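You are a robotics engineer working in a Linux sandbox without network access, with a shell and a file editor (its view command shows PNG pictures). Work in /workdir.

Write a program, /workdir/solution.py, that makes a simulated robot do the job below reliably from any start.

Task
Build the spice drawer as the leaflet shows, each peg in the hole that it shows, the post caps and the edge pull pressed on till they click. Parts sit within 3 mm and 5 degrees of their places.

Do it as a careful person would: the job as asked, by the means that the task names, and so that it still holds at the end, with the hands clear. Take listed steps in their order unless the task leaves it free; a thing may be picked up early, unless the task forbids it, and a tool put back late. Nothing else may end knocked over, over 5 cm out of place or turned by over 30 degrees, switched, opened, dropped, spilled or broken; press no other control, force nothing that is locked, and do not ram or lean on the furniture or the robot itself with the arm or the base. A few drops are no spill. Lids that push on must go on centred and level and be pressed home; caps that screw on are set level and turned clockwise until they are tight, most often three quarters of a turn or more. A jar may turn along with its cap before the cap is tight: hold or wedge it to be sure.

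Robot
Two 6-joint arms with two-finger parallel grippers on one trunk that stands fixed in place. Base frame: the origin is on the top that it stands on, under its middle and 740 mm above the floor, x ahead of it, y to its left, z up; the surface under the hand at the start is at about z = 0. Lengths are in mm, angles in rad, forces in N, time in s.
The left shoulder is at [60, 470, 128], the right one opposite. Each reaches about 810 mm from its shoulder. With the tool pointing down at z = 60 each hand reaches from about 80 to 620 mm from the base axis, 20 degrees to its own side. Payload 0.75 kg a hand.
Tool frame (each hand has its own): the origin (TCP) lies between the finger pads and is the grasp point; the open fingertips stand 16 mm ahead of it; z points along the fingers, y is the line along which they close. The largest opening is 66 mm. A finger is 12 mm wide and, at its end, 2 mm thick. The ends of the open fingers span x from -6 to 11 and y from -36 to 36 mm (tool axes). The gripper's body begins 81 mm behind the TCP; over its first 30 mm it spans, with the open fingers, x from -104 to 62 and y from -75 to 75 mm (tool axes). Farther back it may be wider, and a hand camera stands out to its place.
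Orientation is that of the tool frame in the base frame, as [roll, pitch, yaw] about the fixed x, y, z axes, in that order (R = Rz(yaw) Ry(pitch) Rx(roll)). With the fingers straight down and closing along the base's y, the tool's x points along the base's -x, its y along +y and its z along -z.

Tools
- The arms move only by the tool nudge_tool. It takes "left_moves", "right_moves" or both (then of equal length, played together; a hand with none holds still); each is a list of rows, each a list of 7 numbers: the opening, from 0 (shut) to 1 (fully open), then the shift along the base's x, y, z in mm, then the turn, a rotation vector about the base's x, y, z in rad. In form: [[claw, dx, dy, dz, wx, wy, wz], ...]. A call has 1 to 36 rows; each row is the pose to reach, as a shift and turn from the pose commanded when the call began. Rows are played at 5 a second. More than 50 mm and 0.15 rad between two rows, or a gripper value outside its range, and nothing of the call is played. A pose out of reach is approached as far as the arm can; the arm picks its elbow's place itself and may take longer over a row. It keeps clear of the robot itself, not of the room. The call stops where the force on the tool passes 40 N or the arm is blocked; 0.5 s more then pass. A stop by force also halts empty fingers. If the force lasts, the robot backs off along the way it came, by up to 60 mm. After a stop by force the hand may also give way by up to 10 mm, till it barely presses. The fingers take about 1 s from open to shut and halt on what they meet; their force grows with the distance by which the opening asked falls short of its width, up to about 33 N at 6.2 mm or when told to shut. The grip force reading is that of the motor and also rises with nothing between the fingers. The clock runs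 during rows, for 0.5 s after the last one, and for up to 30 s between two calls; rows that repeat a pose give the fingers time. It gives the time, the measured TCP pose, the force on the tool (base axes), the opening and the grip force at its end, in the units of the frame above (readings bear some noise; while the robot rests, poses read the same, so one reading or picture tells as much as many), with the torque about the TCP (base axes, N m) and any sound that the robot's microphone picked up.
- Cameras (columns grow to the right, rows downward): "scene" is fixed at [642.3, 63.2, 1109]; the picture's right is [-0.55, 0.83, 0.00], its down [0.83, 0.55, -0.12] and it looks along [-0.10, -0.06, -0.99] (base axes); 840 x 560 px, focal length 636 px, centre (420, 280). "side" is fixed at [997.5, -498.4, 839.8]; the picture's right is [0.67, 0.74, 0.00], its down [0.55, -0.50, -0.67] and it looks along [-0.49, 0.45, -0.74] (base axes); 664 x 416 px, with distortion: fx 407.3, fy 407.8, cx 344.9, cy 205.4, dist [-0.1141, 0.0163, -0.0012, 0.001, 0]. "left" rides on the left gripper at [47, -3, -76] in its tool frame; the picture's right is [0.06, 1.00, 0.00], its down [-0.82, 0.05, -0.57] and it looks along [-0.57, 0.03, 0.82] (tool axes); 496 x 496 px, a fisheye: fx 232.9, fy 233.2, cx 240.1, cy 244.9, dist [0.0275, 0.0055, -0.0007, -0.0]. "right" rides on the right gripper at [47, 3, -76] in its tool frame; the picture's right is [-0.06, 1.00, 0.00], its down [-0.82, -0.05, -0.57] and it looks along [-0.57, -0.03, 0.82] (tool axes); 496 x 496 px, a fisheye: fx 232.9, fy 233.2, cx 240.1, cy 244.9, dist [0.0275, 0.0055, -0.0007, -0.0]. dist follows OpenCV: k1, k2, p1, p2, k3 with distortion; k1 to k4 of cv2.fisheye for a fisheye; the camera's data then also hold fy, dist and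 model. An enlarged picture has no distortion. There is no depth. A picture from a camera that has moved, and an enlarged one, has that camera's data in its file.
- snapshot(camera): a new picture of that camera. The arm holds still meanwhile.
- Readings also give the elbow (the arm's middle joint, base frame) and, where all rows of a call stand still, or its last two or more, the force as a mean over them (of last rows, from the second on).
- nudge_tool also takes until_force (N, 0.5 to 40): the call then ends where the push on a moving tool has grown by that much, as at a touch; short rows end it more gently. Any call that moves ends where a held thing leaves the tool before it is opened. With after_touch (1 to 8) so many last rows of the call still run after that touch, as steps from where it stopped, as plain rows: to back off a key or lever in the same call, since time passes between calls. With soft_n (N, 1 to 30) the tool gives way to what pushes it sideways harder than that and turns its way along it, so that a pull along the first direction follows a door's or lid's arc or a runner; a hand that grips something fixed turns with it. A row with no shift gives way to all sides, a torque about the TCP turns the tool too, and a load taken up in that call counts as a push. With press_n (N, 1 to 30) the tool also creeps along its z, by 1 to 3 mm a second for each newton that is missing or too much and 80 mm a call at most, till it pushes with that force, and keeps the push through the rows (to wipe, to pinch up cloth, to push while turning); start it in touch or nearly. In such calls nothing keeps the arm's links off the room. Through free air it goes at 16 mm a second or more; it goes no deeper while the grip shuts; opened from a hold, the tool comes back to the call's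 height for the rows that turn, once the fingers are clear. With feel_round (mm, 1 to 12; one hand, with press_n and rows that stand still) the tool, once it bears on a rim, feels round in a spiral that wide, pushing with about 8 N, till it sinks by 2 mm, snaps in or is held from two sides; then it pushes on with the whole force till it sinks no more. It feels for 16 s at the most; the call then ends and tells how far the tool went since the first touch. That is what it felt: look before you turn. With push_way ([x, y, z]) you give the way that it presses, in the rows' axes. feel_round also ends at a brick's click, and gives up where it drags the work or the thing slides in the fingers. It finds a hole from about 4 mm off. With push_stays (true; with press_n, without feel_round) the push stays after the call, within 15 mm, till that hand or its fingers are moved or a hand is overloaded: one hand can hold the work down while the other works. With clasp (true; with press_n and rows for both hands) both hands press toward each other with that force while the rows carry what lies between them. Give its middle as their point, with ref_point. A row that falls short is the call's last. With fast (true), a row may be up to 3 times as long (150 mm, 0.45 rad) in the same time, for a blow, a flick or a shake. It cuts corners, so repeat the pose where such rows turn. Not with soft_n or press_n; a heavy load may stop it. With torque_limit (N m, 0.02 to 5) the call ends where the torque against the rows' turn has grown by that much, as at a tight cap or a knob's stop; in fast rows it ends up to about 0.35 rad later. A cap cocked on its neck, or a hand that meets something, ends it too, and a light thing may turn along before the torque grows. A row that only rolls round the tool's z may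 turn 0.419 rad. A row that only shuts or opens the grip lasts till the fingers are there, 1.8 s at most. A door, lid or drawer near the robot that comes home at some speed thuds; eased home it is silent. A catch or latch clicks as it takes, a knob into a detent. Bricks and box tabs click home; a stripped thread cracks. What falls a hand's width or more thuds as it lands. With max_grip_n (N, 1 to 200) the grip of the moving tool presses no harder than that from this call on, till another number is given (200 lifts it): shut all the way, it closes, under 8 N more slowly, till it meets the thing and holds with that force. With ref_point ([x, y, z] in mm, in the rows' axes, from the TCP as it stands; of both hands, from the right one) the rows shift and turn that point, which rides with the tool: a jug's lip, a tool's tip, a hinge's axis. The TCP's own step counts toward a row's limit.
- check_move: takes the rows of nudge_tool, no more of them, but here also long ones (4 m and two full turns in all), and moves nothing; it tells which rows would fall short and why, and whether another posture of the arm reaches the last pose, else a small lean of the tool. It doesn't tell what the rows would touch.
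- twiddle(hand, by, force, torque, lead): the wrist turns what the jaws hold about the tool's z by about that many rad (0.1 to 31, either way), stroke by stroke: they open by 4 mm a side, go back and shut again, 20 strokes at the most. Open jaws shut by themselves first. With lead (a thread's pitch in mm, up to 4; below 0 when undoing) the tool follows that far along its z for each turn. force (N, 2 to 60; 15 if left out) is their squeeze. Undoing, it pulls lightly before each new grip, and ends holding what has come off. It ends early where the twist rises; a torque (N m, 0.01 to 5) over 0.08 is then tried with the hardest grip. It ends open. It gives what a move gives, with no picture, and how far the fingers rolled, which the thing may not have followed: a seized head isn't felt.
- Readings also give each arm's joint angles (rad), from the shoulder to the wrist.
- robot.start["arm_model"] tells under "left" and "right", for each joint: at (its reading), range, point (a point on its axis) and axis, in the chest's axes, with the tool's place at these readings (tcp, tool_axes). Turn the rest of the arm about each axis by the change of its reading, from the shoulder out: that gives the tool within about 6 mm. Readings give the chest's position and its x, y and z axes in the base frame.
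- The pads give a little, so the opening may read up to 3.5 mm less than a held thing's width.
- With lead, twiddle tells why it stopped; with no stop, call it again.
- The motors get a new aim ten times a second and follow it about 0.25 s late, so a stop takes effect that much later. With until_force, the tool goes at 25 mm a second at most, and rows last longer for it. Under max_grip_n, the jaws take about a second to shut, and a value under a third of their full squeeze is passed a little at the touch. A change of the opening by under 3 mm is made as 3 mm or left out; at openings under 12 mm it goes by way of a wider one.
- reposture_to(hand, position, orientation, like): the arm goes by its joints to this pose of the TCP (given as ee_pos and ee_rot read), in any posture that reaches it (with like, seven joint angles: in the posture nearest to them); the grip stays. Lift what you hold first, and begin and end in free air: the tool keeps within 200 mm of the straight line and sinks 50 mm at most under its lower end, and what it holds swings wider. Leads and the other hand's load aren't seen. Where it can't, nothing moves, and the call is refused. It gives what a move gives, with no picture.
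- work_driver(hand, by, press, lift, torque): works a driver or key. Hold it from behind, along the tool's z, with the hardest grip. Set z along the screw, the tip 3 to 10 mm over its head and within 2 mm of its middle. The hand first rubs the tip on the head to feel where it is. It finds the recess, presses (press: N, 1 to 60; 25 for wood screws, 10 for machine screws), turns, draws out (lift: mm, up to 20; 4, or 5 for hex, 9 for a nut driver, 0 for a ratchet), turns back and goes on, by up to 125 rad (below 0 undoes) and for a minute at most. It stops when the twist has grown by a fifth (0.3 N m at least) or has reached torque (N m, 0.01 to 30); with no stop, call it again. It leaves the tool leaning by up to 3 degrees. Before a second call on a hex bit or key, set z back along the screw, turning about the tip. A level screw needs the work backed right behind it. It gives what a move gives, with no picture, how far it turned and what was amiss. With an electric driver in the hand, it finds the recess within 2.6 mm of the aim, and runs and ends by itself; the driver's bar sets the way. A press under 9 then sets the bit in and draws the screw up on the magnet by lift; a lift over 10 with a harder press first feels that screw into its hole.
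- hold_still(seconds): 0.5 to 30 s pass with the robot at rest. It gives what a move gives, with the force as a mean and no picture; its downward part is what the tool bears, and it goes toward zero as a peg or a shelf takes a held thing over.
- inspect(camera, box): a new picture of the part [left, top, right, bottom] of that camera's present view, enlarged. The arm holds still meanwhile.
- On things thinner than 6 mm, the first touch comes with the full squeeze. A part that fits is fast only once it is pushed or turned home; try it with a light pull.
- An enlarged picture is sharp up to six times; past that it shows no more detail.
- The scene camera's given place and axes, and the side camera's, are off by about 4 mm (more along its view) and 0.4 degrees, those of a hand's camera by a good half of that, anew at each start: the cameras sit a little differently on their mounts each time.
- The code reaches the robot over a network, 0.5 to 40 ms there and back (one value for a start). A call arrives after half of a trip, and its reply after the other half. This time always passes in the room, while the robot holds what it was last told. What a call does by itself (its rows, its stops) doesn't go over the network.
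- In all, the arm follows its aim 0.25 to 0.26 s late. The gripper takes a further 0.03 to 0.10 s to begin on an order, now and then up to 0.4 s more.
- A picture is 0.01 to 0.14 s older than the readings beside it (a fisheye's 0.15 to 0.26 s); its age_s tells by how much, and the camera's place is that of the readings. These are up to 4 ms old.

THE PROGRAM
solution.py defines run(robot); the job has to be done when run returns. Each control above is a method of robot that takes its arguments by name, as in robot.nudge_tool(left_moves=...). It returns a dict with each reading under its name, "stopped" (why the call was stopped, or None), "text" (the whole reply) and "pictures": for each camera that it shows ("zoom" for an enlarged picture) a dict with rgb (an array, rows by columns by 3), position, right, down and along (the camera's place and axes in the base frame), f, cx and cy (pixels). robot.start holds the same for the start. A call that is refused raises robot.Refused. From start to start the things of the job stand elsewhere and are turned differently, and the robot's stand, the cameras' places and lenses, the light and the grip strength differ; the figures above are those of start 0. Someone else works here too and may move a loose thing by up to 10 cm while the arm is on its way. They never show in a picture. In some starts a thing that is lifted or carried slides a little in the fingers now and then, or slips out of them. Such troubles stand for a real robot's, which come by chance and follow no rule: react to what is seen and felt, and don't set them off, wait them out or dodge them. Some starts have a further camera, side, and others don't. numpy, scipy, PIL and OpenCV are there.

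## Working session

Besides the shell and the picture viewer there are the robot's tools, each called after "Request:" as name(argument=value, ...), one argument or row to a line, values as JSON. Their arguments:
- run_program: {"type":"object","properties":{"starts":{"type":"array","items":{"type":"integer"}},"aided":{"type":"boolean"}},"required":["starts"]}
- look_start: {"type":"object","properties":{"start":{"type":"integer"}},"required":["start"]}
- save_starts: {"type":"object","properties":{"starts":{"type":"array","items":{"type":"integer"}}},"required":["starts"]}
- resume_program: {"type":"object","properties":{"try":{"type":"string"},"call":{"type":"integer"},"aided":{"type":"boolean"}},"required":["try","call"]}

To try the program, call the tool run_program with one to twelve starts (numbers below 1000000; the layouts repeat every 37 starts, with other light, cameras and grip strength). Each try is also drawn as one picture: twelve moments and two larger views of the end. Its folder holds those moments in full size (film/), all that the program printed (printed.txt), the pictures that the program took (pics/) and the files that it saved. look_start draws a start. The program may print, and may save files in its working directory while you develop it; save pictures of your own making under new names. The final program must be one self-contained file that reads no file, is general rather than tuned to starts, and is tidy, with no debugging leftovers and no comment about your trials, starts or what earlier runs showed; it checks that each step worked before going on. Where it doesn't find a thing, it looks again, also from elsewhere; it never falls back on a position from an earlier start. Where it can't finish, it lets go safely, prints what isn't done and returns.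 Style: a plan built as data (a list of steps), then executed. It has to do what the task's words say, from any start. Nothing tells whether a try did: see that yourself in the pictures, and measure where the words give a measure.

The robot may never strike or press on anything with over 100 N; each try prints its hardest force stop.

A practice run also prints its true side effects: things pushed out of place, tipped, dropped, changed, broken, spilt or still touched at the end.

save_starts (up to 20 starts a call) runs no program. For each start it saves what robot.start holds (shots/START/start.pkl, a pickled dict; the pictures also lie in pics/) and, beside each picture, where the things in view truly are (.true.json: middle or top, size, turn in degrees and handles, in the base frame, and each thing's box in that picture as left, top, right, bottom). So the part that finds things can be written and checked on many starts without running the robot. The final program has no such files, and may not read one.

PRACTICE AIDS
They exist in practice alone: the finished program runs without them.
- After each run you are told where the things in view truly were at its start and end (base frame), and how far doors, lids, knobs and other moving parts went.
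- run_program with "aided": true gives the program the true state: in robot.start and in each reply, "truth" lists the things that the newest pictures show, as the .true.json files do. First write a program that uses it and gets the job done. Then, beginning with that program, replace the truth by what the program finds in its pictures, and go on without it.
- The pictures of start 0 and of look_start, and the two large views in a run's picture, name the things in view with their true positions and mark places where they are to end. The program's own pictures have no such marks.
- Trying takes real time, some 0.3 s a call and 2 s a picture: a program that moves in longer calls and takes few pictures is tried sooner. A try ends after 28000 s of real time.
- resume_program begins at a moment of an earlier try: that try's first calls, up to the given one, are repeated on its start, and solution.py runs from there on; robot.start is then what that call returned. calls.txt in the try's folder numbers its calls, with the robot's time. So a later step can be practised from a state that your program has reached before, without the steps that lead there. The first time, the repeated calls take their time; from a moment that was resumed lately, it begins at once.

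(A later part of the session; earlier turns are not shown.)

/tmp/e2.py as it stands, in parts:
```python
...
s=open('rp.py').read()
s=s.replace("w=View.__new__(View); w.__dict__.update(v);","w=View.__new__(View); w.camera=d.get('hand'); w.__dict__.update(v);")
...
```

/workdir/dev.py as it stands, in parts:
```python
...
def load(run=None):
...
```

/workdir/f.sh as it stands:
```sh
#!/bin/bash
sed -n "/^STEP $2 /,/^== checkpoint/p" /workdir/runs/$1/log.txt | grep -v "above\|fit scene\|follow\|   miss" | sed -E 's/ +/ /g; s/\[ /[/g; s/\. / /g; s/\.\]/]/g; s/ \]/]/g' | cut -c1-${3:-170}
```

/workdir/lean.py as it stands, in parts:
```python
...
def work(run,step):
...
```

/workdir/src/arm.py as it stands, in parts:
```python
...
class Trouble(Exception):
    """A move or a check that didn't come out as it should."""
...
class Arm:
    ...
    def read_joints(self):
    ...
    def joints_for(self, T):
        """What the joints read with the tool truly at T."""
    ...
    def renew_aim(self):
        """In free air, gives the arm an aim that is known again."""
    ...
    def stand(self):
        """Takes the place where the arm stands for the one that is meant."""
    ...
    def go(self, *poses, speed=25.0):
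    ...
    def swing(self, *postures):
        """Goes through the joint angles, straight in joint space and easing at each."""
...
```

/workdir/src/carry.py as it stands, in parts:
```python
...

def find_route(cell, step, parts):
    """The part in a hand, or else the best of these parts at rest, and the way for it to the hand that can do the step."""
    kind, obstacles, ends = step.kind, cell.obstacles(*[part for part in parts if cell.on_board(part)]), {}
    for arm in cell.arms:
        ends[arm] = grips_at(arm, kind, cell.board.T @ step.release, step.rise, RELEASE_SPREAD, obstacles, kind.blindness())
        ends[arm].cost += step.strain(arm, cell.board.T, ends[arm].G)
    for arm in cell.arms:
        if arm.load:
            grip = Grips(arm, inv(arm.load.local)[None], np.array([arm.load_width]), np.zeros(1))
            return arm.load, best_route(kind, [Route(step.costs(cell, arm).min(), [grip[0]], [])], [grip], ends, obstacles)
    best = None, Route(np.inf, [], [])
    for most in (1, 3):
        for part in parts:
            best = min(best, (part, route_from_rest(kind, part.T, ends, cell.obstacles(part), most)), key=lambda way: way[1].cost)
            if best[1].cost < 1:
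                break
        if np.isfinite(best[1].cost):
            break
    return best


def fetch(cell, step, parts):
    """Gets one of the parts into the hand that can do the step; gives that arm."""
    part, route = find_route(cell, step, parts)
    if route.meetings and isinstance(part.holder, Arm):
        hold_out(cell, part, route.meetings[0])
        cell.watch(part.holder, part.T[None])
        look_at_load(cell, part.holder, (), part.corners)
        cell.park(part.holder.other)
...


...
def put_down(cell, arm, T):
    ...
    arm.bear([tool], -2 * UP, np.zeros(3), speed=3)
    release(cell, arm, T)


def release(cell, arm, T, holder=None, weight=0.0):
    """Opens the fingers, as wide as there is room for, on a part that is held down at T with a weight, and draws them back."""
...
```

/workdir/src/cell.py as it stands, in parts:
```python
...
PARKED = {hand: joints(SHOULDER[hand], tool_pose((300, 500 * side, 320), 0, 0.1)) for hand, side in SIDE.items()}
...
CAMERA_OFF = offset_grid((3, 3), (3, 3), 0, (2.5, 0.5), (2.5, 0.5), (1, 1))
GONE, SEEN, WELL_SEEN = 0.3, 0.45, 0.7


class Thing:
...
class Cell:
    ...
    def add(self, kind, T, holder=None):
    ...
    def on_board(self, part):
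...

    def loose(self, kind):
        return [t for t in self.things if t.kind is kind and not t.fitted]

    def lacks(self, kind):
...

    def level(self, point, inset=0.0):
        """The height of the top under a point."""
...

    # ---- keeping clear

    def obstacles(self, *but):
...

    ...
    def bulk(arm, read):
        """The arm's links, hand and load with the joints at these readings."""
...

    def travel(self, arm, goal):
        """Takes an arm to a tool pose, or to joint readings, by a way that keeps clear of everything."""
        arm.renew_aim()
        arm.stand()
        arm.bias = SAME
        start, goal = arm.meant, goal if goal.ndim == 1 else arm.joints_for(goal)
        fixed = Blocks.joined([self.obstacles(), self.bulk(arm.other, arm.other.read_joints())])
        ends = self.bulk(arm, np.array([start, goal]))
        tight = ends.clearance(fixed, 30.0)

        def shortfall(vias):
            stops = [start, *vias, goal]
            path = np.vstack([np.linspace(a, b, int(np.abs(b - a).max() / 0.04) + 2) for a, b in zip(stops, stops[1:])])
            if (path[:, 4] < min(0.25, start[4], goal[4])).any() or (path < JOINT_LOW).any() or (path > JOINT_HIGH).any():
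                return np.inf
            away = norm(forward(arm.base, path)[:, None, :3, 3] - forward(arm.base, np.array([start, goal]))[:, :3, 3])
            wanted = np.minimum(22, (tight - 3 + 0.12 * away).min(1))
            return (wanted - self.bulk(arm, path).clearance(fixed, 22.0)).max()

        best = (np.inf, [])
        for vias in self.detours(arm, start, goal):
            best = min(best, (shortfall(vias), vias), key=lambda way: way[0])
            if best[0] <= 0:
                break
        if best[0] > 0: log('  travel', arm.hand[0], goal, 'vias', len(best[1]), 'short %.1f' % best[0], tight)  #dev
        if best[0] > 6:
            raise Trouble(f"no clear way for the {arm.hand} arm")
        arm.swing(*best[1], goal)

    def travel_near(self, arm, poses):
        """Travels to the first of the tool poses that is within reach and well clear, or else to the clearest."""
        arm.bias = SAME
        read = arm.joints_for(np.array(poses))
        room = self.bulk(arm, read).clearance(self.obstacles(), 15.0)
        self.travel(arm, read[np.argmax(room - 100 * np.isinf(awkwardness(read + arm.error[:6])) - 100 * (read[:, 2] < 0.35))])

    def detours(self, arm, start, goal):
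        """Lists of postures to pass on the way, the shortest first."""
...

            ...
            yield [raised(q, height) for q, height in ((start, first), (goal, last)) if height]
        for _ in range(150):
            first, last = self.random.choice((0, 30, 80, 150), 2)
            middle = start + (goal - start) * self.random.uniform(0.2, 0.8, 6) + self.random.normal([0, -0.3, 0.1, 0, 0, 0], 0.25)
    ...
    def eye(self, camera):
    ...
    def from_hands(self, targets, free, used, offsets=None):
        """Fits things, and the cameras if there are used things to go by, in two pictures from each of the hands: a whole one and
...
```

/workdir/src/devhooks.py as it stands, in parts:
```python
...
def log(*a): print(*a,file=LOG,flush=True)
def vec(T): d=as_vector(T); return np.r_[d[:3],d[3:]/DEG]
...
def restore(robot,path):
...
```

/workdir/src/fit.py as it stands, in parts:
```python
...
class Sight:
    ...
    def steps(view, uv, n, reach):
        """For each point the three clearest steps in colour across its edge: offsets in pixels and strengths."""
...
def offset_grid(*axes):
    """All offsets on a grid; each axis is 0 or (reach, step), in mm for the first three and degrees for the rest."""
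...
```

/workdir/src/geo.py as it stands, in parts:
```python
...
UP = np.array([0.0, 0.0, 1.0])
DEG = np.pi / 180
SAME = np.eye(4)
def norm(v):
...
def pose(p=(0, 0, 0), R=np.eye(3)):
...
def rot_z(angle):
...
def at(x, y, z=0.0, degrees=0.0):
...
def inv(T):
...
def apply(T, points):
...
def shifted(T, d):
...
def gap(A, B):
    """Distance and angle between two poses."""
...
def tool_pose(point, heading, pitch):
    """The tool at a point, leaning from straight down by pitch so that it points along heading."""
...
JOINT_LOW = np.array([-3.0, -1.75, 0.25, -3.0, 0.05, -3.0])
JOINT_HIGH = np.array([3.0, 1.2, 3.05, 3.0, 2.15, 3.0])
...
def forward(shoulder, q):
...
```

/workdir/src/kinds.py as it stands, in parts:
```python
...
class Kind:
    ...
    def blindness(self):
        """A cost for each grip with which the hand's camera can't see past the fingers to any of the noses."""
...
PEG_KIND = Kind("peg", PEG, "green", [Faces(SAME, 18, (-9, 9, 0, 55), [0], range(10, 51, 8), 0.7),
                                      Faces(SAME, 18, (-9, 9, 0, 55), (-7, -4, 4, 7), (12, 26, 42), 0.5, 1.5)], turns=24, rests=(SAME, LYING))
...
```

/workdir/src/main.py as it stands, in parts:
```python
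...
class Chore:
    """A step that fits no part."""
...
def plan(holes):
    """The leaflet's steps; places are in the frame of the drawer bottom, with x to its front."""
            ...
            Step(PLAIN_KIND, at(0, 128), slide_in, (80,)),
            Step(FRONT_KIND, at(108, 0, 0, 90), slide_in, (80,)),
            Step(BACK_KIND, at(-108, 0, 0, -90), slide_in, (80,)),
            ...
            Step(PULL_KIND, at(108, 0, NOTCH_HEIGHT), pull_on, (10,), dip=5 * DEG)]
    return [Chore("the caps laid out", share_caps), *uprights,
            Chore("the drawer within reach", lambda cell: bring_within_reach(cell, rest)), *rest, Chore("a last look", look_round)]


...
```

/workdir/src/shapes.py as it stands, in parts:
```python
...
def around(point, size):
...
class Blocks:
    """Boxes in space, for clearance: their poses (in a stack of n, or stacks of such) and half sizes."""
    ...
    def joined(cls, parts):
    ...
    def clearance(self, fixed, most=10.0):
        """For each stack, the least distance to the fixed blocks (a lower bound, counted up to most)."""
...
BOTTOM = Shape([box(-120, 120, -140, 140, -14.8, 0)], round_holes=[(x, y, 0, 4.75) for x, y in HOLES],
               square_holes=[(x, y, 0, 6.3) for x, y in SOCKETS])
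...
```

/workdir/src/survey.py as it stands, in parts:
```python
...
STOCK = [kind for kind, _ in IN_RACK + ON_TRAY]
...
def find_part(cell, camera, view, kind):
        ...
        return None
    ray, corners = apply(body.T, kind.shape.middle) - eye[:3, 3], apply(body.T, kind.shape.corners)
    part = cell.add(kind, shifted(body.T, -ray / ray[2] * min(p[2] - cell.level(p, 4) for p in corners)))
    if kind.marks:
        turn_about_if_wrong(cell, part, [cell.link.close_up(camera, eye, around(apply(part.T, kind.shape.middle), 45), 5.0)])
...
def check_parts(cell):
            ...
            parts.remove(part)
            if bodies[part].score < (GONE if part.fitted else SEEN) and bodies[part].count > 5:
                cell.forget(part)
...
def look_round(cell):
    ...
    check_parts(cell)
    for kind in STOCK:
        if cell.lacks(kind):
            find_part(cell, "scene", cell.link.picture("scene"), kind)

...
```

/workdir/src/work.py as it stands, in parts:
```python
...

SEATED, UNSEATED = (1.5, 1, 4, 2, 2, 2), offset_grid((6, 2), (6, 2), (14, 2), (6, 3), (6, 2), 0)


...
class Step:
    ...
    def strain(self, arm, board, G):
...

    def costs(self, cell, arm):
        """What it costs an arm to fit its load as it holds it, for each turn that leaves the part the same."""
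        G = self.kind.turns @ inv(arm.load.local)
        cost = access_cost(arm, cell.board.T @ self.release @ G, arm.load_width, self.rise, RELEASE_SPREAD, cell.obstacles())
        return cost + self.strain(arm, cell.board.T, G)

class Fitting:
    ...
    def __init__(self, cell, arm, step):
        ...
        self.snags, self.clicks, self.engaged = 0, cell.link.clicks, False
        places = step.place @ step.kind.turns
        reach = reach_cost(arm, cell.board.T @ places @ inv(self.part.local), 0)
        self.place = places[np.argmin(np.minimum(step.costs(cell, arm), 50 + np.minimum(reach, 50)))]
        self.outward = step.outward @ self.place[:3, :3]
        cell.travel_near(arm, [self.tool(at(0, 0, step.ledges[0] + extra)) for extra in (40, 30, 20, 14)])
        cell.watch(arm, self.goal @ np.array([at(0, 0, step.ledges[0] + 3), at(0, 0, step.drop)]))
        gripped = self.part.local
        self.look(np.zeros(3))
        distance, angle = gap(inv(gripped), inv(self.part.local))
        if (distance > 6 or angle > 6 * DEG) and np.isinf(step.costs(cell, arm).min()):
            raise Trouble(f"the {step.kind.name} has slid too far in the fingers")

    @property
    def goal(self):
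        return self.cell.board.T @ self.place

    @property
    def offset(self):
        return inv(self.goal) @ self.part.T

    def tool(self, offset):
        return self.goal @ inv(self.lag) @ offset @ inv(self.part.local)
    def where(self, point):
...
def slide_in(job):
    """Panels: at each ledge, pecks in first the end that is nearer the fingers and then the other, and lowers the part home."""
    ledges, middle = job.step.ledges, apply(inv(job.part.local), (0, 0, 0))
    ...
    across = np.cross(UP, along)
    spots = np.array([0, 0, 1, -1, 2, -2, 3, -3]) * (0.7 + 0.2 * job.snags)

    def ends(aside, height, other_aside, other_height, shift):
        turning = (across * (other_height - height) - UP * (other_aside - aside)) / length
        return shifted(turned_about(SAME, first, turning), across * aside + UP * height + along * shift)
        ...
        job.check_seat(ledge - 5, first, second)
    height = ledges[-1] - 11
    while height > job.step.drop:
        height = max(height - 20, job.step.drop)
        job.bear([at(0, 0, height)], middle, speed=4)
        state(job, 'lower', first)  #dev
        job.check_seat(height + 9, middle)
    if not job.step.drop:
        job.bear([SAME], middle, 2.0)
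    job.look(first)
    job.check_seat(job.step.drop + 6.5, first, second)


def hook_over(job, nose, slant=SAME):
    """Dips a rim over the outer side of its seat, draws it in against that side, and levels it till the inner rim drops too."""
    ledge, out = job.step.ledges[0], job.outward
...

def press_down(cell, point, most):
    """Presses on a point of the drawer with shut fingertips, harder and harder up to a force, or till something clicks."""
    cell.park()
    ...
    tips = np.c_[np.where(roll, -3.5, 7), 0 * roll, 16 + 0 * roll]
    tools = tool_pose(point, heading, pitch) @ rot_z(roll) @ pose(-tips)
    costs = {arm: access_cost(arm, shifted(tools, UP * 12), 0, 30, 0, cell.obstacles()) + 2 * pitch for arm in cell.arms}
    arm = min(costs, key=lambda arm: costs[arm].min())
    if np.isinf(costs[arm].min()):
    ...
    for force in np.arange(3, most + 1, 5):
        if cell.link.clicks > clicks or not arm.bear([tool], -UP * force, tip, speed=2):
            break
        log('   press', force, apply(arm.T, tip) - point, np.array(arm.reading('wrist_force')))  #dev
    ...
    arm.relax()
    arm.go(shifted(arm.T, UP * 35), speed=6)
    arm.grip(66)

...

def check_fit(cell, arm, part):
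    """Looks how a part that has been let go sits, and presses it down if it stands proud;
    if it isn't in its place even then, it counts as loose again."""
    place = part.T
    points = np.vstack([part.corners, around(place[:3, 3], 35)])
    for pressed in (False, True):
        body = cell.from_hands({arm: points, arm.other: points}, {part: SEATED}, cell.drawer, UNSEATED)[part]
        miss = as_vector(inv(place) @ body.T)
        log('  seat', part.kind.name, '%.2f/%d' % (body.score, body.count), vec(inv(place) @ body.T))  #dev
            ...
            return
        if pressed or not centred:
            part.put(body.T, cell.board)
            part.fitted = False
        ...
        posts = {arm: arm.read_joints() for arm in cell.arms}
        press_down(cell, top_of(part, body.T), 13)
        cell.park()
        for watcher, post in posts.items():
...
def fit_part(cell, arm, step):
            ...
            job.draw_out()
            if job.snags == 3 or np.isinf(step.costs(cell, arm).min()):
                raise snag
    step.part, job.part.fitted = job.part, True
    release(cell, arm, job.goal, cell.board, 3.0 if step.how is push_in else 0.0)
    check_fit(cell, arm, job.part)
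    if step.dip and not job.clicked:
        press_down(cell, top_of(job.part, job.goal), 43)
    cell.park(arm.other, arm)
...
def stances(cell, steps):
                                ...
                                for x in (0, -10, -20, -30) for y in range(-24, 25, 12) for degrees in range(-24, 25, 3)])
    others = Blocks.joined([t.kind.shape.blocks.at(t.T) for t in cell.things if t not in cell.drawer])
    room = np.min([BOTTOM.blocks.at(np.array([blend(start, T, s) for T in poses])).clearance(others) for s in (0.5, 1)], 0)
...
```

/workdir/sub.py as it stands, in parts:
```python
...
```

```bash
cd /workdir && cp -r src src_041b && cat > ed.py <<'EOF'
from sub import *
W='src/work.py'
sub(W,'''SEATED, UNSEATED = (1.5, 1, 4, 2, 2, 2), offset_grid((6, 2), (6, 2), (14, 2), (6, 3), (6, 2), 0)
''','''SEATED, LEEWAY, POST_LEAN = (1.5, 1, 4, 2, 2, 2), 4.0, 0.7
''')
sub(W,'''    def costs(self, cell, arm):
        """What it costs an arm to fit its load as it holds it, for each turn that leaves the part the same."""
        G = self.kind.turns @ inv(arm.load.local)
        cost = access_cost(arm, cell.board.T @ self.release @ G, arm.load_width, self.rise, RELEASE_SPREAD, cell.obstacles())
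''','''    def costs(self, cell, arm, leeway=0.0):
        """What it costs an arm to fit its load as it holds it, for each turn that leaves the part the same."""
        G = self.kind.turns @ inv(arm.load.local)
        cost = access_cost(arm, cell.board.T @ self.release @ G, arm.load_width, self.rise, RELEASE_SPREAD, cell.obstacles().at(SAME, -leeway))
''')
sub(W,'''        places = step.place @ step.kind.turns
        reach = reach_cost(arm, cell.board.T @ places @ inv(self.part.local), 0)
        self.place = places[np.argmin(np.minimum(step.costs(cell, arm), 50 + np.minimum(reach, 50)))]
        self.outward = step.outward @ self.place[:3, :3]
''','''        self.turn = np.argmin(np.minimum(step.costs(cell, arm), 50 + step.costs(cell, arm, LEEWAY)))
        self.place = step.place @ step.kind.turns[self.turn]
        self.outward = step.outward @ self.place[:3, :3]
        self.check_room()
''')
sub(W,'''        gripped = self.part.local
        self.look(np.zeros(3))
        distance, angle = gap(inv(gripped), inv(self.part.local))
        if (distance > 6 or angle > 6 * DEG) and np.isinf(step.costs(cell, arm).min()):
            raise Trouble(f"the {step.kind.name} has slid too far in the fingers")
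''','''        self.look(np.zeros(3))
        self.check_room()

    def check_room(self):
        if np.isinf(self.step.costs(self.cell, self.arm, LEEWAY)[self.turn]):
            raise Trouble(f"the {self.part.kind.name} can't be fitted as it lies in the fingers")

    def lowest(self, top):
        """How far down from a height the hand has room to take the part."""
        heights = np.linspace(top, self.step.drop, 30)
        tools = shifted(self.goal @ inv(self.part.local), heights[:, None] * UP)
        costs = access_cost(self.arm, tools, self.arm.load_width, 0, RELEASE_SPREAD, self.cell.obstacles().at(SAME, -LEEWAY / 2))
        return heights[np.logical_and.accumulate(np.isfinite(costs))].min(initial=top)
''')
sub(W,'''    spots = np.array([0, 0, 1, -1, 2, -2, 3, -3]) * (0.7 + 0.2 * job.snags)
''','''    spots = np.array([0, 0, 1, -1, 2, -2, 3, -3]) * (0.7 + 0.2 * job.snags)
    if not job.step.drop:
        spots = (spots + POST_LEAN) * (job.outward @ across)
''')
cut(W,'''    height = ledges[-1] - 11
''','''def hook_over''','''    height = ledges[-1] - 11
    lowest = job.lowest(height)
    log('   lowest %.0f' % lowest, vec(job.part.local @ job.arm.grasp))  #dev
    while height > lowest and job.where(middle)[2] < height + 6:
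        height = max(height - 15, lowest)
        job.bear([at(0, 0, height)], middle, speed=4)
        state(job, 'lower', first)  #dev
    if not height:
        job.bear([SAME], middle, 2.0)
    job.look(first)
    job.check_seat(ledges[-1] - 5, first, second)


''')
sub(W,'''and then the other, and lowers the part home."""''','''and then the other;
    then lowers the part as far as it goes and the hand has room. From there it slides home by its weight."""''')
sub(W,'''def press_down(cell, point, most):
    """Presses on a point of the drawer with shut fingertips, harder and harder up to a force, or till something clicks."""''',
'''def press_down(cell, point, proud, most):
    """Presses a point of the drawer that stands proud with shut fingertips, harder and harder up to a force, or till something clicks."""''')
sub(W,'''    tools = tool_pose(point, heading, pitch) @ rot_z(roll) @ pose(-tips)
    costs = {arm: access_cost(arm, shifted(tools, UP * 12), 0, 30, 0, cell.obstacles()) + 2 * pitch for arm in cell.arms}
''','''    tools = tool_pose(point, heading, pitch) @ rot_z(roll) @ pose(-tips)
    costs = {arm: access_cost(arm, shifted(tools, UP * (8 - proud)), 0, 30 + proud, 0, cell.obstacles()) + 2 * pitch for arm in cell.arms}
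''')
sub(W,'''        if cell.link.clicks > clicks or not arm.bear([tool], -UP * force, tip, speed=2):
''','''        if cell.link.clicks > clicks or not arm.bear([shifted(tool, -UP * proud)], -UP * force, tip, speed=2):
''')
sub(W,'''    arm.go(shifted(arm.T, UP * 35), speed=6)
''','''    arm.go(shifted(tool, UP * 30), speed=6)
''')
sub(W,'''def check_fit(cell, arm, part):
    """Looks how a part that has been let go sits, and presses it down if it stands proud;
    if it isn't in its place even then, it counts as loose again."""
    place = part.T
    points = np.vstack([part.corners, around(place[:3, 3], 35)])
    for pressed in (False, True):
        body = cell.from_hands({arm: points, arm.other: points}, {part: SEATED}, cell.drawer, UNSEATED)[part]
''','''def check_fit(cell, arm, part, height):
    """Looks how a part that has been let go at a height sits, and presses it down if it stands proud;
    if it isn't in its place even then, it counts as loose again."""
    place = part.T
    points = np.vstack([part.corners, around(shifted(place, UP * height)[:3, 3], 35)])
    offsets = offset_grid((6, 2), (6, 2), (8 + height / 2, 2), (6, 3), (6, 2), 0) + (0, 0, 4 + height / 2, 0, 0, 0)
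    for presses in range(3):
        body = cell.from_hands({arm: points, arm.other: points}, {part: SEATED}, cell.drawer, offsets)[part]
''')
sub(W,'''        if pressed or not centred:
''','''        if presses == 2 or not centred:
''')
sub(W,'''        press_down(cell, top_of(part, body.T), 13)
''','''        press_down(cell, top_of(part, body.T), miss[2], 8)
''')
sub(W,'''            if job.snags == 3 or np.isinf(step.costs(cell, arm).min()):
                raise snag
    step.part, job.part.fitted = job.part, True
''','''            if job.snags == 3:
                raise snag
            job.check_room()
    step.part, job.part.fitted, height = job.part, True, max(0, job.where(step.kind.shape.middle)[2])
''')
sub(W,'''    check_fit(cell, arm, job.part)
''','''    check_fit(cell, arm, job.part, height)
''')
sub(W,'''top_of(job.part, job.goal), 43)''','''top_of(job.part, job.goal), 0, 43)''')
sub('src/main.py','''at(108, 0, 0, 90), slide_in''','''at(108.4, 0, 0, 90), slide_in''')
sub('src/main.py','''    return [Chore("the caps laid out", share_caps), *uprights,
            Chore("the drawer within reach", lambda cell: bring_within_reach(cell, rest)), *rest, Chore("a last look", look_round)]''',
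'''    return [Chore("the caps laid out", share_caps),
            Chore("the drawer bottom within reach", lambda cell: bring_within_reach(cell, uprights + rest)), *uprights,
            Chore("the drawer within reach", lambda cell: bring_within_reach(cell, rest)), *rest, Chore("a last look", look_round)]''')
sub('src/survey.py','''(GONE if part.fitted else SEEN)''','''(0.6 * cell.board.score if part.fitted else SEEN)''')
sub('src/survey.py','''    for kind in STOCK:
        if cell.lacks(kind):
            find_part(cell, "scene"''','''    for kind in sorted(STOCK, key=lambda kind: -kind.shape.weight):
        if cell.lacks(kind):
            find_part(cell, "scene"''')
EOF
./py ed.py; grep -n "def shifted" -A6 src/geo.py; grep -n "def pose" -A8 src/geo.py; grep -n "def at" -A4 src/geo.py
```

```text
79:def shifted(T, d):
80-    return pose(T[..., :3, 3] + d, T[..., :3, :3])
81-
82-
83-def turned_about(T, point, vector):
84-    return pose(point) @ pose(R=turn(vector)) @ pose(-np.asarray(point)) @ T
85-
35:def pose(p=(0, 0, 0), R=np.eye(3)):
36-    T = np.zeros(np.broadcast_shapes(np.shape(p)[:-1], np.shape(R)[:-2]) + (4, 4))
37-    T[..., :3, :3], T[..., :3, 3], T[..., 3, 3] = R, p, 1
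38-    return T
39-
40-
41-def about(axis, angle):
42-    i, j = (axis + 1) % 3, (axis + 2) % 3
43-    T = np.tile(SAME, np.shape(angle) + (1, 1))
61:def at(x, y, z=0.0, degrees=0.0):
62-    return pose((x, y, z)) @ rot_z(degrees * DEG)
63-
64-
65-def inv(T):Traceback (most recent call last):
  File "/workdir/ed.py", line 3, in <module>
    sub(W,'''SEATED, UNSEATED = (1.5, 1, 4, 2, 2, 2), offset_grid((6, 2), (6, 2), (14, 2), (6, 3), (6, 2), 0)
    ~~~^^^^^^^^^^^^^^^^^^^^^^^^^^^^^^^^^^^^^^^^^^^^^^^^^^^^^^^^^^^^^^^^^^^^^^^^^^^^^^^^^^^^^^^^^^^^^^^^^^^^^^
    ''','''SEATED, LEEWAY, POST_LEAN = (1.5, 1, 4, 2, 2, 2), 4.0, 0.7
    ^^^^^^^^^^^^^^^^^^^^^^^^^^^^^^^^^^^^^^^^^^^^^^^^^^^^^^^^^^^^^^^^^
    ''')
    ^^^^
  File "/workdir/sub.py", line 2, in sub
    f='/workdir/src/'+f+'.py'; s=open(f).read(); assert a in s,(f,a); open(f,'w').write(s.replace(a,b) if n==0 else s.replace(a,b,n))
                                 ~~~~^^^
FileNotFoundError: [Errno 2] No such file or directory: '/workdir/src/src/work.py.py'
```

```bash
cd /workdir && sed -i "s#W='src/work.py'#W='work'#; s#'src/main.py'#'main'#; s#'src/survey.py'#'survey'#; s#miss\[2\], 8)#miss[2], 13)#" ed.py && ./py ed.py && cat > ed.py <<'EOF'
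from sub import *
cut('carry','''def find_route(cell, step, parts):''','''def fetch(''','''def find_route(cell, step, parts):
    """The part in a hand, or else the best of these parts at rest, and the way for it to the hand that can do the step."""
    kind = step.kind

    @functools.cache
    def last_grips(*but):
        ends = {arm: grips_at(arm, kind, cell.board.T @ step.release, step.rise, RELEASE_SPREAD, cell.obstacles(*but), kind.blindness()) for arm in cell.arms}
        for arm in ends:
            ends[arm].cost += step.strain(arm, cell.board.T, ends[arm].G)
        return ends

    for arm in cell.arms:
        if arm.load:
            grip = Grips(arm, inv(arm.load.local)[None], np.array([arm.load_width]), np.zeros(1))
            return arm.load, best_route(kind, [Route(step.costs(cell, arm).min(), [grip[0]], [])], [grip], last_grips(), cell.obstacles())
    best = None, Route(np.inf, [], [])
    for most in (1, 3):
        for part in parts:
            ends = last_grips(part) if cell.in_the_way(part) else last_grips()
            best = min(best, (part, route_from_rest(kind, part.T, ends, cell.obstacles(part), most)), key=lambda way: way[1].cost)
            if best[1].cost < 1:
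                break
        if np.isfinite(best[1].cost):
            break
    return best


''')
sub('cell','''    def loose(self, kind):''','''    def in_the_way(self, part):
        """Whether a loose part lies on the drawer bottom or close by it."""
        return part.holder is None and part.kind.shape.blocks.at(part.T).clearance(BOTTOM.blocks.at(self.board.T), 60.0) < 60

    def loose(self, kind):''')
EOF
./py ed.py; head -20 src/geo.py; grep -n "on_board" src/*.py; grep -n "TROUBLE\|travel" runs/041_start67/log.txt | cut -c1-200 | tail -20; ls runs/041_start67/*.pkl
```

```text
import itertools
from dataclasses import dataclass

import cv2
import numpy as np
from scipy.spatial.transform import Rotation

# ---------------------------------------------------------------- poses (4 x 4 matrices; most helpers also take stacks)

UP = np.array([0.0, 0.0, 1.0])
DEG = np.pi / 180
SAME = np.eye(4)


def norm(v):
    return np.linalg.norm(v, axis=-1)


def unit(v):
    return np.asarray(v, float) / max(norm(v), 1e-9)
src/cell.py:68:    def on_board(self, part):
src/work.py:51:        fit_part(cell, fetch(cell, self, [part for part in parts if cell.on_board(part)] or parts), self)
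src/work.py:377:        passing = [cap for cap in caps if cell.on_board(cap)]
63:TROUBLE the cap isn't where it was call 68
217:  travel l [-1.7 -0.   2.1  0.5  1.2 -2. ] vias 3 short 3.6 [30.  19.1]
221:  travel l [-0.9  0.7  1.1  0.3  0.9 -0.8] vias 3 short 21.1 [16.4 30. ]
222:TROUBLE no clear way for the left arm call 363
224:  travel l [ 0.1 -0.4  1.7 -0.   1.8  0.1] vias 3 short 6.6 [16.1 30. ]
225:TROUBLE no clear way for the left arm call 366
227:  travel l [ 0.1 -0.4  1.7 -0.   1.8  0.1] vias 3 short 8.0 [16.5 30. ]
228:TROUBLE no clear way for the left arm call 369
230:  travel l [ 0.1 -0.4  1.7 -0.   1.8  0.1] vias 3 short 5.9 [16.4 30. ]
302:TROUBLE the peg didn't stay in its place call 509
324:TROUBLE the peg wasn't found call 556
342:TROUBLE the peg wasn't found call 596
359:TROUBLE the peg wasn't found call 635
377:TROUBLE the peg wasn't found call 675
395:TROUBLE the peg wasn't found call 715
runs/041_start67/cp_00.pkl
runs/041_start67/cp_01.pkl
runs/041_start67/cp_02.pkl
runs/041_start67/cp_03.pkl
runs/041_start67/cp_04.pkl
runs/041_start67/misses.pkl
```

```bash
cd /workdir && sed -i 's/^import itertools/import functools\nimport itertools/' src/geo.py && sed -n 210,231p runs/041_start67/log.txt | cut -c1-180; grep -h "  travel" runs/04*/log.txt | cut -c1-100 | grep -v "short [01]\."
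```

```text
  #88 hand l r drawer 0.85/792 peg 0.81/414 [-0.1 -0.  -0.   0.2 -0.3 -0. ] err[ 3.5  5.2 -0.1] caml [-0.3  0.2  0.  -0.  -0.1 -0. ] camr [-0.1  0.1 -0.3 -0.  -0.1 -0. ]
  seat peg 0.81/414 [-0.1 -0.  -0.   0.2 -0.3 -0. ]
== checkpoint 03 call 350 robot time 498.2 real 634 cpu 74
STEP 3 the peg at (22, 98) on the drawer bottom
  #89 fit scene 0.89/919 [488.2 -53.4  22.    0.   -0.   -2.1]
  follow drawer bottom 0.89 [-0.  0.  0.  0. -0.  0.] from home [ 0. -0.  0.  0. -0.  0.]
 route 0.0 [175.7 168.5  11.2] [('l', array([-1.3,  0. , 32.2]), 'h-0 p0.52 r0')]
  travel l [-1.7 -0.   2.1  0.5  1.2 -2. ] vias 3 short 3.6 [30.  19.1]
  #90 hand l drawer 0.89/19 peg 0.80/258 [ 1.2 -0.6  0.1 -0.3 -0.  -0. ] err[ 4.   6.9 -0.8] caml [ 1.8 -1.4  0.5 -0.1  0.1 -0. ]
  #91 hand l drawer 0.93/32 peg 0.80/260 [ 0.3 -0.1  0.1 -0.1  0.   0. ] err[ 4.3  6.8 -0.7] caml [ 0.1 -0.   0.5 -0.1 -0.  -0. ]
  closed l 16.5 off [-0.5  0.6 -0.4  0.2  0.1  0.1] F 28.6
  travel l [-0.9  0.7  1.1  0.3  0.9 -0.8] vias 3 short 21.1 [16.4 30. ]
TROUBLE no clear way for the left arm call 363
  #92 at the trouble
  travel l [ 0.1 -0.4  1.7 -0.   1.8  0.1] vias 3 short 6.6 [16.1 30. ]
TROUBLE no clear way for the left arm call 366
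  #93 at the trouble
  travel l [ 0.1 -0.4  1.7 -0.   1.8  0.1] vias 3 short 8.0 [16.5 30. ]
TROUBLE no clear way for the left arm call 369
  #94 at the trouble
  travel l [ 0.1 -0.4  1.7 -0.   1.8  0.1] vias 3 short 5.9 [16.4 30. ]
  #95 fit scene 0.89/920 [488.2 -53.4  22.    0.   -0.   -2.2]
  travel r [ 1.7  0.1  2.3 -0.6  1.5  2.6] vias 3 short 15.3 [30.  28.6]
  travel l [-1.7 -0.   2.1  0.5  1.2 -2. ] vias 3 short 3.6 [30.  19.1]
  travel l [-0.9  0.7  1.1  0.3  0.9 -0.8] vias 3 short 21.1 [16.4 30. ]
  travel l [ 0.1 -0.4  1.7 -0.   1.8  0.1] vias 3 short 6.6 [16.1 30. ]
  travel l [ 0.1 -0.4  1.7 -0.   1.8  0.1] vias 3 short 8.0 [16.5 30. ]
  travel l [ 0.1 -0.4  1.7 -0.   1.8  0.1] vias 3 short 5.9 [16.4 30. ]
```

```bash
cd /workdir && cat > ed.py <<'EOF'
from sub import *
cut('cell','''    def travel(self, arm, goal):''','''    def travel_near(''','''    def travel(self, arm, goal):
        """Takes an arm to a tool pose, or to joint readings, by a way that keeps clear of everything."""
        arm.renew_aim()
        arm.stand()
        arm.bias = SAME
        goal = goal if goal.ndim == 1 else arm.joints_for(goal)
        arm.swing(*self.clear_way(arm, arm.meant, goal), goal)

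    def clear_way(self, arm, start, goal):
        """Postures to pass between two others: the first detour that is clear, or else the best one, improved by small changes."""
        fixed = Blocks.joined([self.obstacles(), self.bulk(arm.other, arm.other.read_joints())])
        tight = self.bulk(arm, np.array([start, goal])).clearance(fixed, 30.0)

        def rated(vias):
            stops = [start, *vias, goal]
            path = np.vstack([np.linspace(a, b, int(np.abs(b - a).max() / 0.04) + 2) for a, b in zip(stops, stops[1:])])
            if (path[:, 4] < min(0.25, start[4], goal[4])).any() or (path < JOINT_LOW).any() or (path > JOINT_HIGH).any():
                return np.inf, np.inf, vias
            away = norm(forward(arm.base, path)[:, None, :3, 3] - forward(arm.base, np.array([start, goal]))[:, :3, 3])
            lack = np.maximum(np.minimum(22, (tight - 3 + 0.12 * away).min(1)) - self.bulk(arm, path).clearance(fixed, 22.0), 0)
            return lack.max() + lack.sum() / 10, lack.max(), vias

        best, detours = (np.inf, np.inf, []), self.detours(arm, start, goal)
        for _ in range(600):
            vias = next(detours, None)
            if vias is None:
                vias = np.array(list(best[2]) or [(start + goal) / 2])
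                vias = vias + self.random.normal(0, 0.15, vias.shape) * (self.random.random(vias.shape) < 0.3)
            best = min(best, rated(vias), key=lambda way: way[0])
            if best[0] == 0:
                break
        if best[0] > 0 or _ > 16: log('  travel', arm.hand[0], goal, 'tries', _, 'short %.1f' % best[1], tight)  #dev
        if best[1] > 8 or tight[1] < -LEEWAY:
            raise Trouble(f"there is no clear way for the {arm.hand} arm")
        return best[2]

''')
sub('cell','for _ in range(150):\n            first','for _ in range(100):\n            first')
sub('cell','''GONE, SEEN, WELL_SEEN = 0.3, 0.45, 0.7
''','''GONE, SEEN, WELL_SEEN = 0.3, 0.45, 0.7
LEEWAY = 4.0
''')
sub('work','SEATED, LEEWAY, POST_LEAN = (1.5, 1, 4, 2, 2, 2), 4.0, 0.7','SEATED, POST_LEAN = (1.5, 1, 4, 2, 2, 2), 0.7')
EOF
./py ed.py; cat > t1.py <<'EOF'
from rp import *
cell,d=restore(None,'runs/041_start67/seen/091.pkl')
arm=cell.arms[0]; arm.bias=SAME
peg=min(cell.loose(PEG_KIND),key=lambda t:t.T[0,3])
G=peg.T@tool_pose((-1.3,0,32.2),0,0.52)
T=arm.T@at(0,0,45); print(T[:3,3],peg.T[:3,3])
peg.local=inv(T)@peg.T; peg.holder=arm; arm.load=peg; arm.claw=0; cell.link.now['left_width']=17
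start=arm.joints_for(shifted(T,UP*32))
for goal in ([-0.9,0.7,1.1,0.3,0.9,-0.8],PARKED['left']):
  for k in range(4):
    t=time.time()
    try: v=cell.clear_way(arm,start,np.array(goal))
    except Trouble as e: print(e)
    print('%.1f s'%(time.time()-t))
print(open('/tmp/devlog.txt').read())
EOF
./py t1.py
```

```text
[175.5 165.7  44.9] [176.9 167.9  11.3]
1.5 s
1.7 s
1.5 s
1.7 s
1.5 s
1.6 s
1.8 s
0.6 s
  travel l [-0.9  0.7  1.1  0.3  0.9 -0.8] tries 168 short 0.0 [16.1  7. ]
  travel l [-0.9  0.7  1.1  0.3  0.9 -0.8] tries 164 short 0.0 [16.1  7. ]
  travel l [-0.9  0.7  1.1  0.3  0.9 -0.8] tries 168 short 0.0 [16.1  7. ]
  travel l [-0.9  0.7  1.1  0.3  0.9 -0.8] tries 179 short 0.0 [16.1  7. ]
  travel l [ 0.1 -0.4  1.7 -0.   1.8  0.1] tries 127 short 0.0 [16.1 30. ]
  travel l [ 0.1 -0.4  1.7 -0.   1.8  0.1] tries 136 short 0.0 [16.1 30. ]
  travel l [ 0.1 -0.4  1.7 -0.   1.8  0.1] tries 160 short 0.0 [16.1 30. ]
  travel l [ 0.1 -0.4  1.7 -0.   1.8  0.1] tries 52 short 0.0 [16.1 30. ]
```

```bash
cd /workdir && cat > t1.py <<'EOF'
from rp import *
for r,cp in [(70,'04'),(70,'01'),(66,'01'),(71,'01'),(72,'01'),(65,'01'),(76,'01')]:
    cell,d=restore(None,'runs/041_start%d/cp_%s.pkl'%(r,cp)); steps=[s for s in plan(d['holes']) if isinstance(s,Step)]
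    t=time.time(); stances(cell,steps); stances(cell,steps[8:]); log(r,vec(cell.board.T),'%.1f s'%(time.time()-t))
print(open('/tmp/devlog.txt').read())
cell,d=restore(None,'runs/041_start71/cp_04.pkl'); steps=plan(d['holes'])
part,route=find_route(cell,steps[5],cell.loose(PEG_KIND)); print(part and part.T[:3,3],route.cost,[g.arm.hand for g in route.grips])
EOF
./py t1.py; grep -h "stance" runs/041_start70/log.txt | head -2;  grep -h "stance" runs/041_start66/log.txt | head -4
```

```text
  stance [0. 0. 0. 0. 0. 0.] 54.2 room -0.0 as is 54.2
  stance [0. 0. 0. 0. 0. 0.] 23.1 room -0.0 as is 23.1
70 [473.4 -39.1  22.   -0.    0.    0.3] 6.3 s
  stance [-29.9 -24.1  -0.    0.   -0.   -9. ] 7.0 room 10.0 as is 54.2
  stance [-30.   11.9  -0.    0.   -0.  -18. ] 6.1 room 10.0 as is 22.1
70 [474.7 -38.2  22.   -0.    0.   -0.2] 5.7 s
  stance [0. 0. 0. 0. 0. 0.] 33.4 room -0.0 as is 33.4
  stance [0. 0. 0. 0. 0. 0.] 6.2 room -0.0 as is 6.2
66 [464.1 -26.5  22.   -0.    0.   -2.9] 5.3 s
  stance [-30.    1.6  -0.    0.   -0.  -15. ] 7.0 room 10.0 as is 54.4
  stance [-30.6 -10.4  -0.    0.   -0.   -3. ] 6.4 room 10.0 as is 53.8
71 [485.7 -79.8  22.   -0.    0.    3. ] 5.5 s
  stance [-29.8 -12.6   0.   -0.   -0.   12. ] 7.8 room 10.0 as is 55.7
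  stance [-19.8 -12.4   0.   -0.   -0.    9. ] 6.8 room 10.0 as is 33.7
72 [494.1  63.5  22.    0.    0.   -1.1] 5.1 s
  stance [-29.2 -13.8   0.    0.    0.   24. ] 8.7 room 9.1 as is 55.4
  stance [-10.   -0.6   0.    0.    0.   -9. ] 6.1 room 10.0 as is 53.8
65 [495.3  -1.7  22.   -0.   -0.   -3.6] 4.5 s
  stance [-31.6 -21.8  -0.   -0.   -0.   21. ] 11.2 room 10.0 as is 57.3
  stance [-30.8  -9.9  -0.   -0.   -0.   12. ] 7.2 room 9.9 as is 56.0
76 [504.6   4.4  22.    0.    0.    4. ] 4.7 s

[673.3 -20.8  11.2] 7.065169837892545 ['right']
  stance [0. 0. 0. 0. 0. 0.] 53.6 room -0.0 as is 53.6
  stance [0. 0. 0. 0. 0. 0.] 54.7 room -0.0 as is 54.7
  stance [-30.9 -21.8  -0.   -0.   -0.    3.7] 6.5 room 10.0 as is 9.3
  stance [0. 0. 0. 0. 0. 0.] 29.7 room -0.0 as is 29.7
  stance [0. 0. 0. 0. 0. 0.] 31.3 room -0.0 as is 31.3
  stance [ 15.8 -12.1  -0.    0.   -0.  -21.4] 2.7 room 9.3 as is 25.0
```

```bash
cd /workdir && cat > t1.py <<'EOF'
from rp import *
for r in range(65,77):
    cell,d=restore(None,'runs/041_start%d/cp_00.pkl'%r)
    print(r,[(t.kind.name,apply(inv(cell.board.T),t.T[:3,3]).round()) for t in cell.things if t.kind in STOCK and cell.in_the_way(t)])
cell,d=restore(None,'runs/041_start70/cp_04.pkl'); steps=plan(d['holes'])
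p=cell.loose(PEG_KIND)[0]; print(p.T,[t.T[:3,3] for t in cell.things if t.kind is PEG_KIND])
for a in cell.arms:
    g=grips_at(a,PEG_KIND,p.T,LIFT,PICK_SPREAD,cell.obstacles(p)); print(a.hand,g.cost.min(),np.isfinite(g.cost).sum())
part,route=find_route(cell,steps[5],[p]); print(route.cost,[g.arm.hand for g in route.grips])
EOF
./py t1.py
```

```text
65 []
66 []
67 [('peg', array([181.,  82., -11.]))]
68 [('peg', array([148., -29., -11.]))]
69 []
70 [('peg', array([160., 111., -11.]))]
71 [('peg', array([162., 139., -11.]))]
72 [('peg', array([ 36., 173., -11.]))]
73 [('peg', array([173., 132., -11.]))]
74 []
75 [('peg', array([ 79., 173., -11.]))]
76 [('back panel', array([  -1., -315.,  -12.])), ('peg', array([166.,  48., -11.]))]
[[  0.1  -0.    1.  550.3]
 [  1.    0.   -0.1 -50.1]
 [  0.    1.    0.   30.9]
 [  0.    0.    0.    1. ]] [array([407.1,  24.6,  22. ]), array([451.3,  -9.2,  22. ]), array([550.3, -50.1,  30.9]), array([495.,  59.,  22.])]
left inf 0
right 6.9937064341190425 12
10.372410508909532 ['right', 'left']
```

```bash
cd /workdir && cat > t1.py <<'EOF'
from rp import *
for cp in '00','01','02','09':
    cell,d=restore(None,'runs/041_start66/cp_%s.pkl'%cp)
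    print(cp,[(t.kind.name,apply(inv(cell.board.T),t.T[:3,3]).round(),t.holder and t.holder.kind.name) for t in cell.things if t not in cell.drawer and t.kind.shape.blocks.at(t.T).clearance(BOTTOM.blocks.at(cell.board.T))<9])
EOF
./py t1.py; ./f.sh 041_start66 0 130 | head -20; grep -n "cell.level\|self.level\|level=" src/*.py | cut -c1-170
```

```text
00 []
01 [('peg', array([-51.,  64.,   9.]), None), ('peg', array([-12.,  11.,   9.]), None)]
02 []
09 []
STEP 0 the caps laid out
 route 4.6 [548.2 354.9 27.1] [('l', array([0 , 3.5, 10.7]), 'h-90 p0.92 r0')]
 #35 hand l drawer 0.87/278 cap 0.75/206 [0.1 -1.4 0.1 -1.4 -0 -1.5] caml [-1.1 -0.1 1.3 -0.1 0 -0.1]
 marks cap [-0 -10.7]
 #36 hand l drawer 0.82/221 cap 0.72/214 [0.4 -0.7 0.1 -0.6 0 0.8] caml [0.1 0.7 -0.2 -0 0.1 -0.1]
 closed l 27.7 off [-0.2 -0.4 -0.9 -0 0.1 0.1] F 28.6
 route 4.9 [450.7 3.1 30.1] [('r', array([-0 , -2.1, 11.5]), 'h90 p0.65 r0')]
 #38 hand r drawer 0.76/396 cap 0.82/206 [-0.9 1.1 -0.1 0.2 -0 0.6] camr [0 -1.3 -2 -0.2 -0 -0.1]
 marks cap [-0 -15.1]
 #39 hand r drawer 0.76/324 cap 0.83/204 [0.2 0.7 -0 0.1 0 -0.1] camr [-0 -0.1 0.2 0.1 0 0.1]
 closed r 27.7 off [0.9 -0.5 -0.3 -0 -0 0.1] F 29.1
 route 4.6 [548.5 301.1 27.1] [('l', array([0 , 3.5, 10.7]), 'h-90 p0.92 r0')]
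 #41 hand l drawer 0.87/329 cap 0.79/201 [0.5 -1.8 0.1 -1.2 0 -0.6] caml [-0.9 -0.2 1.2 -0.2 0.1 -0.1]
 marks cap [-0 -11.1]
 #42 hand l drawer 0.82/253 cap 0.74/215 [-0.4 0 0 -0.7 0 -0.5] caml [-0.3 -0.2 -0.1 0 0 -0.3]
 closed l 27.7 off [-1.5 -0.4 -1.7 0.2 0 0.2] F 28.8
 route 4.9 [450.7 3.1 30.1] [('r', array([-0 , -2.1, 11.5]), 'h90 p0.65 r0')]
 #44 hand r drawer 0.77/391 cap 0.81/207 [-0.1 0.3 -0.1 0.1 0 -0.1] camr [-0.4 -1.5 -2 -0.2 0.1 -0.1]
 marks cap [-0 -14.2]
 #45 hand r drawer 0.76/335 cap 0.79/208 [0.3 0.6 -0.1 0.1 0 -0.2] camr [0.1 0.3 0.3 0.1 0.1 0.1]
src/cell.py:70:        return self.level(part.T[:3, 3]) == self.board.T[2, 3]
src/find.py:41:def spot(view, camera, like, shape, stances, keep=6, step=110.0, level=lambda place: 0.0):
src/survey.py:151:    rough = spot(view, eye, like if kind.long else without_long_patches(view, eye, like, 140), kind.shape, stances, 5, level=cell.level)
src/survey.py:156:    part = cell.add(kind, shifted(body.T, -ray / ray[2] * min(p[2] - cell.level(p, 4) for p in corners)))
```

```bash
cd /workdir && cat > ed.py <<'EOF'
from sub import *
cut('cell','''    def on_board(self, part):''','''    def loose(self, kind):''','''    def in_the_way(self, part):
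        """Whether a loose part lies on the drawer bottom or close by it."""
        return part.holder in (None, self.board) and part.kind.shape.blocks.at(part.T).clearance(BOTTOM.blocks.at(self.board.T), 60.0) < 60

''')
cut('cell','''    def level(self, point, inset=0.0):''','''    # ---- keeping clear''','''    def support(self, point, inset=0.0):
        """The fixture under a point, if there is one."""
        for fixture in self.fixtures:
            low, high = fixture.kind.shape.boxes[0]
            if (np.abs(apply(inv(fixture.T), point) - (low + high) / 2) < (high - low) / 2 - inset)[:2].all():
                return fixture
        return None

    def level(self, point, inset=0.0):
        """The height of the top under a point."""
        fixture = self.support(point, inset)
        return fixture.T[2, 3] if fixture else 0.0

''')
sub('work','if cell.on_board(part)]','if part.holder is cell.board]')
sub('work','if cell.on_board(cap)]','if cap.holder is cell.board]')
sub('work','for t in cell.things if t not in cell.drawer])','for t in cell.things if cell.board not in (t, t.holder)])')
sub('survey','''    ray, corners = apply(body.T, kind.shape.middle) - eye[:3, 3], apply(body.T, kind.shape.corners)
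    part = cell.add(kind, shifted(body.T, -ray / ray[2] * min(p[2] - cell.level(p, 4) for p in corners)))
''','''    middle, corners = apply(body.T, kind.shape.middle), apply(body.T, kind.shape.corners)
    ray = middle - eye[:3, 3]
    part = cell.add(kind, shifted(body.T, -ray / ray[2] * min(p[2] - cell.level(p, 4) for p in corners)), cell.support(middle))
''')
sub('carry','''    release(cell, arm, T)
''','''    release(cell, arm, T, cell.support(T[:3, 3]))
''')
sub('carry','def release(cell, arm, T, holder=None, weight=0.0):','def release(cell, arm, T, holder, weight=0.0):')
EOF
./py ed.py; cat src/find.py | sed -n 34,125p
```

```text
def without_long_patches(view, camera, like, most):
    """Leaves out the patches that reach farther than most across the table, such as tape on the floor."""
    _, patches, boxes, _ = cv2.connectedComponentsWithStats((like > 0.3).astype(np.uint8))
    long = [norm(view.on_level(camera, b[:2], 0) - view.on_level(camera, b[:2] + b[2:4], 0)) > most for b in boxes]
    return like * ~np.array(long)[patches]


def spot(view, camera, like, shape, stances, keep=6, step=110.0, level=lambda place: 0.0):
    """The poses, best first, at which the shape's silhouette covers what looks like it and its surroundings don't."""
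    margin = max(view.width, view.height)
    like = np.pad(like.astype(np.float32) - 0.3, margin)
    found, back = [], inv(camera)
    for seed in [np.array([x, y, 0.0]) for x in np.arange(150, 760, step) for y in np.arange(-605, 610, step)]:
        X = apply(back, seed + apply(stances[0], shape.middle) * UP)
        if X[2] < 40 or not view.inside(view.project(X), -20):
            continue
        scale = view.f / np.linalg.norm(X)
        reach, rim = int(0.65 * step * scale) + 2, int(4 * scale) + 2
        for stance in stances:
            T = shifted(stance, seed - apply(stance, shape.middle) * [1, 1, 0])
            uv = view.project(apply(back @ T, shape.corners))
            low, high = np.floor(uv.min(0)).astype(int) - rim - 1, np.ceil(uv.max(0)).astype(int) + rim + 2
            a, b = low - reach + margin, high + reach + margin
            if a.min() < 0 or b[0] > like.shape[1] or b[1] > like.shape[0]:
                continue
            window = like[a[1]:b[1], a[0]:b[0]]
            inner = paint(np.zeros((high - low)[::-1], np.uint8), view, camera, shape, T, low)
            if (window > 0.2).sum() < 0.25 * inner.sum():
                continue
            outer = cv2.dilate(inner, np.ones((2 * rim + 1,) * 2, np.uint8)) - inner
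            match = cv2.matchTemplate(window, (inner / max(inner.sum(), 1) - outer / max(outer.sum(), 1)).astype(np.float32), cv2.TM_CCORR)
            _, score, _, peak = cv2.minMaxLoc(match)
            middle = apply(T, shape.middle)
            pixel = view.project(apply(back, middle)) + peak - reach
            floor = level(view.on_level(camera, pixel, middle[2]))
            found.append((score, shifted(T, view.on_level(camera, pixel, middle[2] + floor) - middle)))
    chosen = []
    for score, T in sorted(found, key=lambda f: -f[0]):
        if all(np.abs(apply(T, shape.corners) - apply(other, shape.corners)).max() > 25 for _, other in chosen):
            chosen.append((score, T))
            if len(chosen) == keep:
                break
    return chosen


def turned(rests, degrees):
    return [rot_z(a * DEG) @ rest for rest in rests for a in degrees]


def spot_board(view, camera):
    """The rough pose of the drawer bottom, from its pattern of holes."""
    xs, ys = np.arange(50, 900, 2.0), np.arange(-600, 600, 2.0)
    plan, seen = plan_view(view, camera, SAME, xs, ys, BOARD_TOP)
    grey = np.log(plan.sum(2, dtype=np.float32) + 60)
    darker = cv2.morphologyEx(grey, cv2.MORPH_BLACKHAT, cv2.getStructuringElement(cv2.MORPH_ELLIPSE, (11, 11)))
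    spots = np.clip(cv2.GaussianBlur(darker, (0, 0), 1.0), 0, 0.35) * seen
    between = [(x + 22, y) for x, y in HOLES] + [(x, y - 17) for x, y in HOLES]
    marks = [(x, y, 1.0) for x, y in HOLES] + [(x, y, 1.5) for x, y in SOCKETS] + [(x, y, -0.6) for x, y in between]
    best, m = (-1.0, None), 90
    for yaw in np.arange(-60, 61, 1.5) * DEG:
        score = np.zeros((len(xs) - 2 * m, len(ys) - 2 * m), np.float32)
        for x, y, weight in marks:
            i, j = np.round(rot_z(yaw)[:2, :2] @ [x, y] / 2).astype(int) + m
            score += weight * spots[i:i + score.shape[0], j:j + score.shape[1]]
        i, j = np.unravel_index(score.argmax(), score.shape)
        if score[i, j] > best[0]:
            best = score[i, j], at(xs[i + m], ys[j + m], BOARD_TOP, yaw / DEG)
    return best[1]


def read_drawing(view, camera, leaflet):
    """The holes in which the leaflet's view from above shows pegs, or None if it can't be made out."""
    step, scale = 0.3, 0.264
    sheet = leaflet @ rot_y(np.pi / 2)
    downs, acrosses = np.arange(-120, 20, step), np.arange(40, 220, step)
    flat = np.log(plan_view(view, camera, sheet, downs, acrosses)[0].astype(np.float32) + 4)
    light = cv2.blur(flat.mean(2), (13, 13))
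    offsets = np.round(np.array(SOCKETS) * scale / step).astype(int)
    m = np.abs(offsets).max() + 10
    darkest = np.max([light[m + i:i - m, m + j:j - m] for i, j in offsets], 0)
    middle = np.array(np.unravel_index(darkest.argmin(), darkest.shape)) + m
    caps = []
    for i, j in middle + offsets:
        near = cv2.blur(flat.mean(2), (19, 19))[i - 9:i + 10, j - 9:j + 10]
        caps.append(np.array(np.unravel_index(near.argmin(), near.shape)) + [i - 9, j - 9])
    warp = cv2.getPerspectiveTransform(np.float32(SOCKETS), np.float32(caps))
    cells = cv2.perspectiveTransform(np.float32([HOLES]), warp)[0]
    green = sample(cv2.GaussianBlur(flat[..., 1] - flat[..., 0], (0, 0), 2.5), cells[:, ::-1])
    order = np.argsort(-green)
    if green[order[3]] - green[order[4]] < 0.15:
        return None
    return [HOLES[i] for i in sorted(order[:4])]
```

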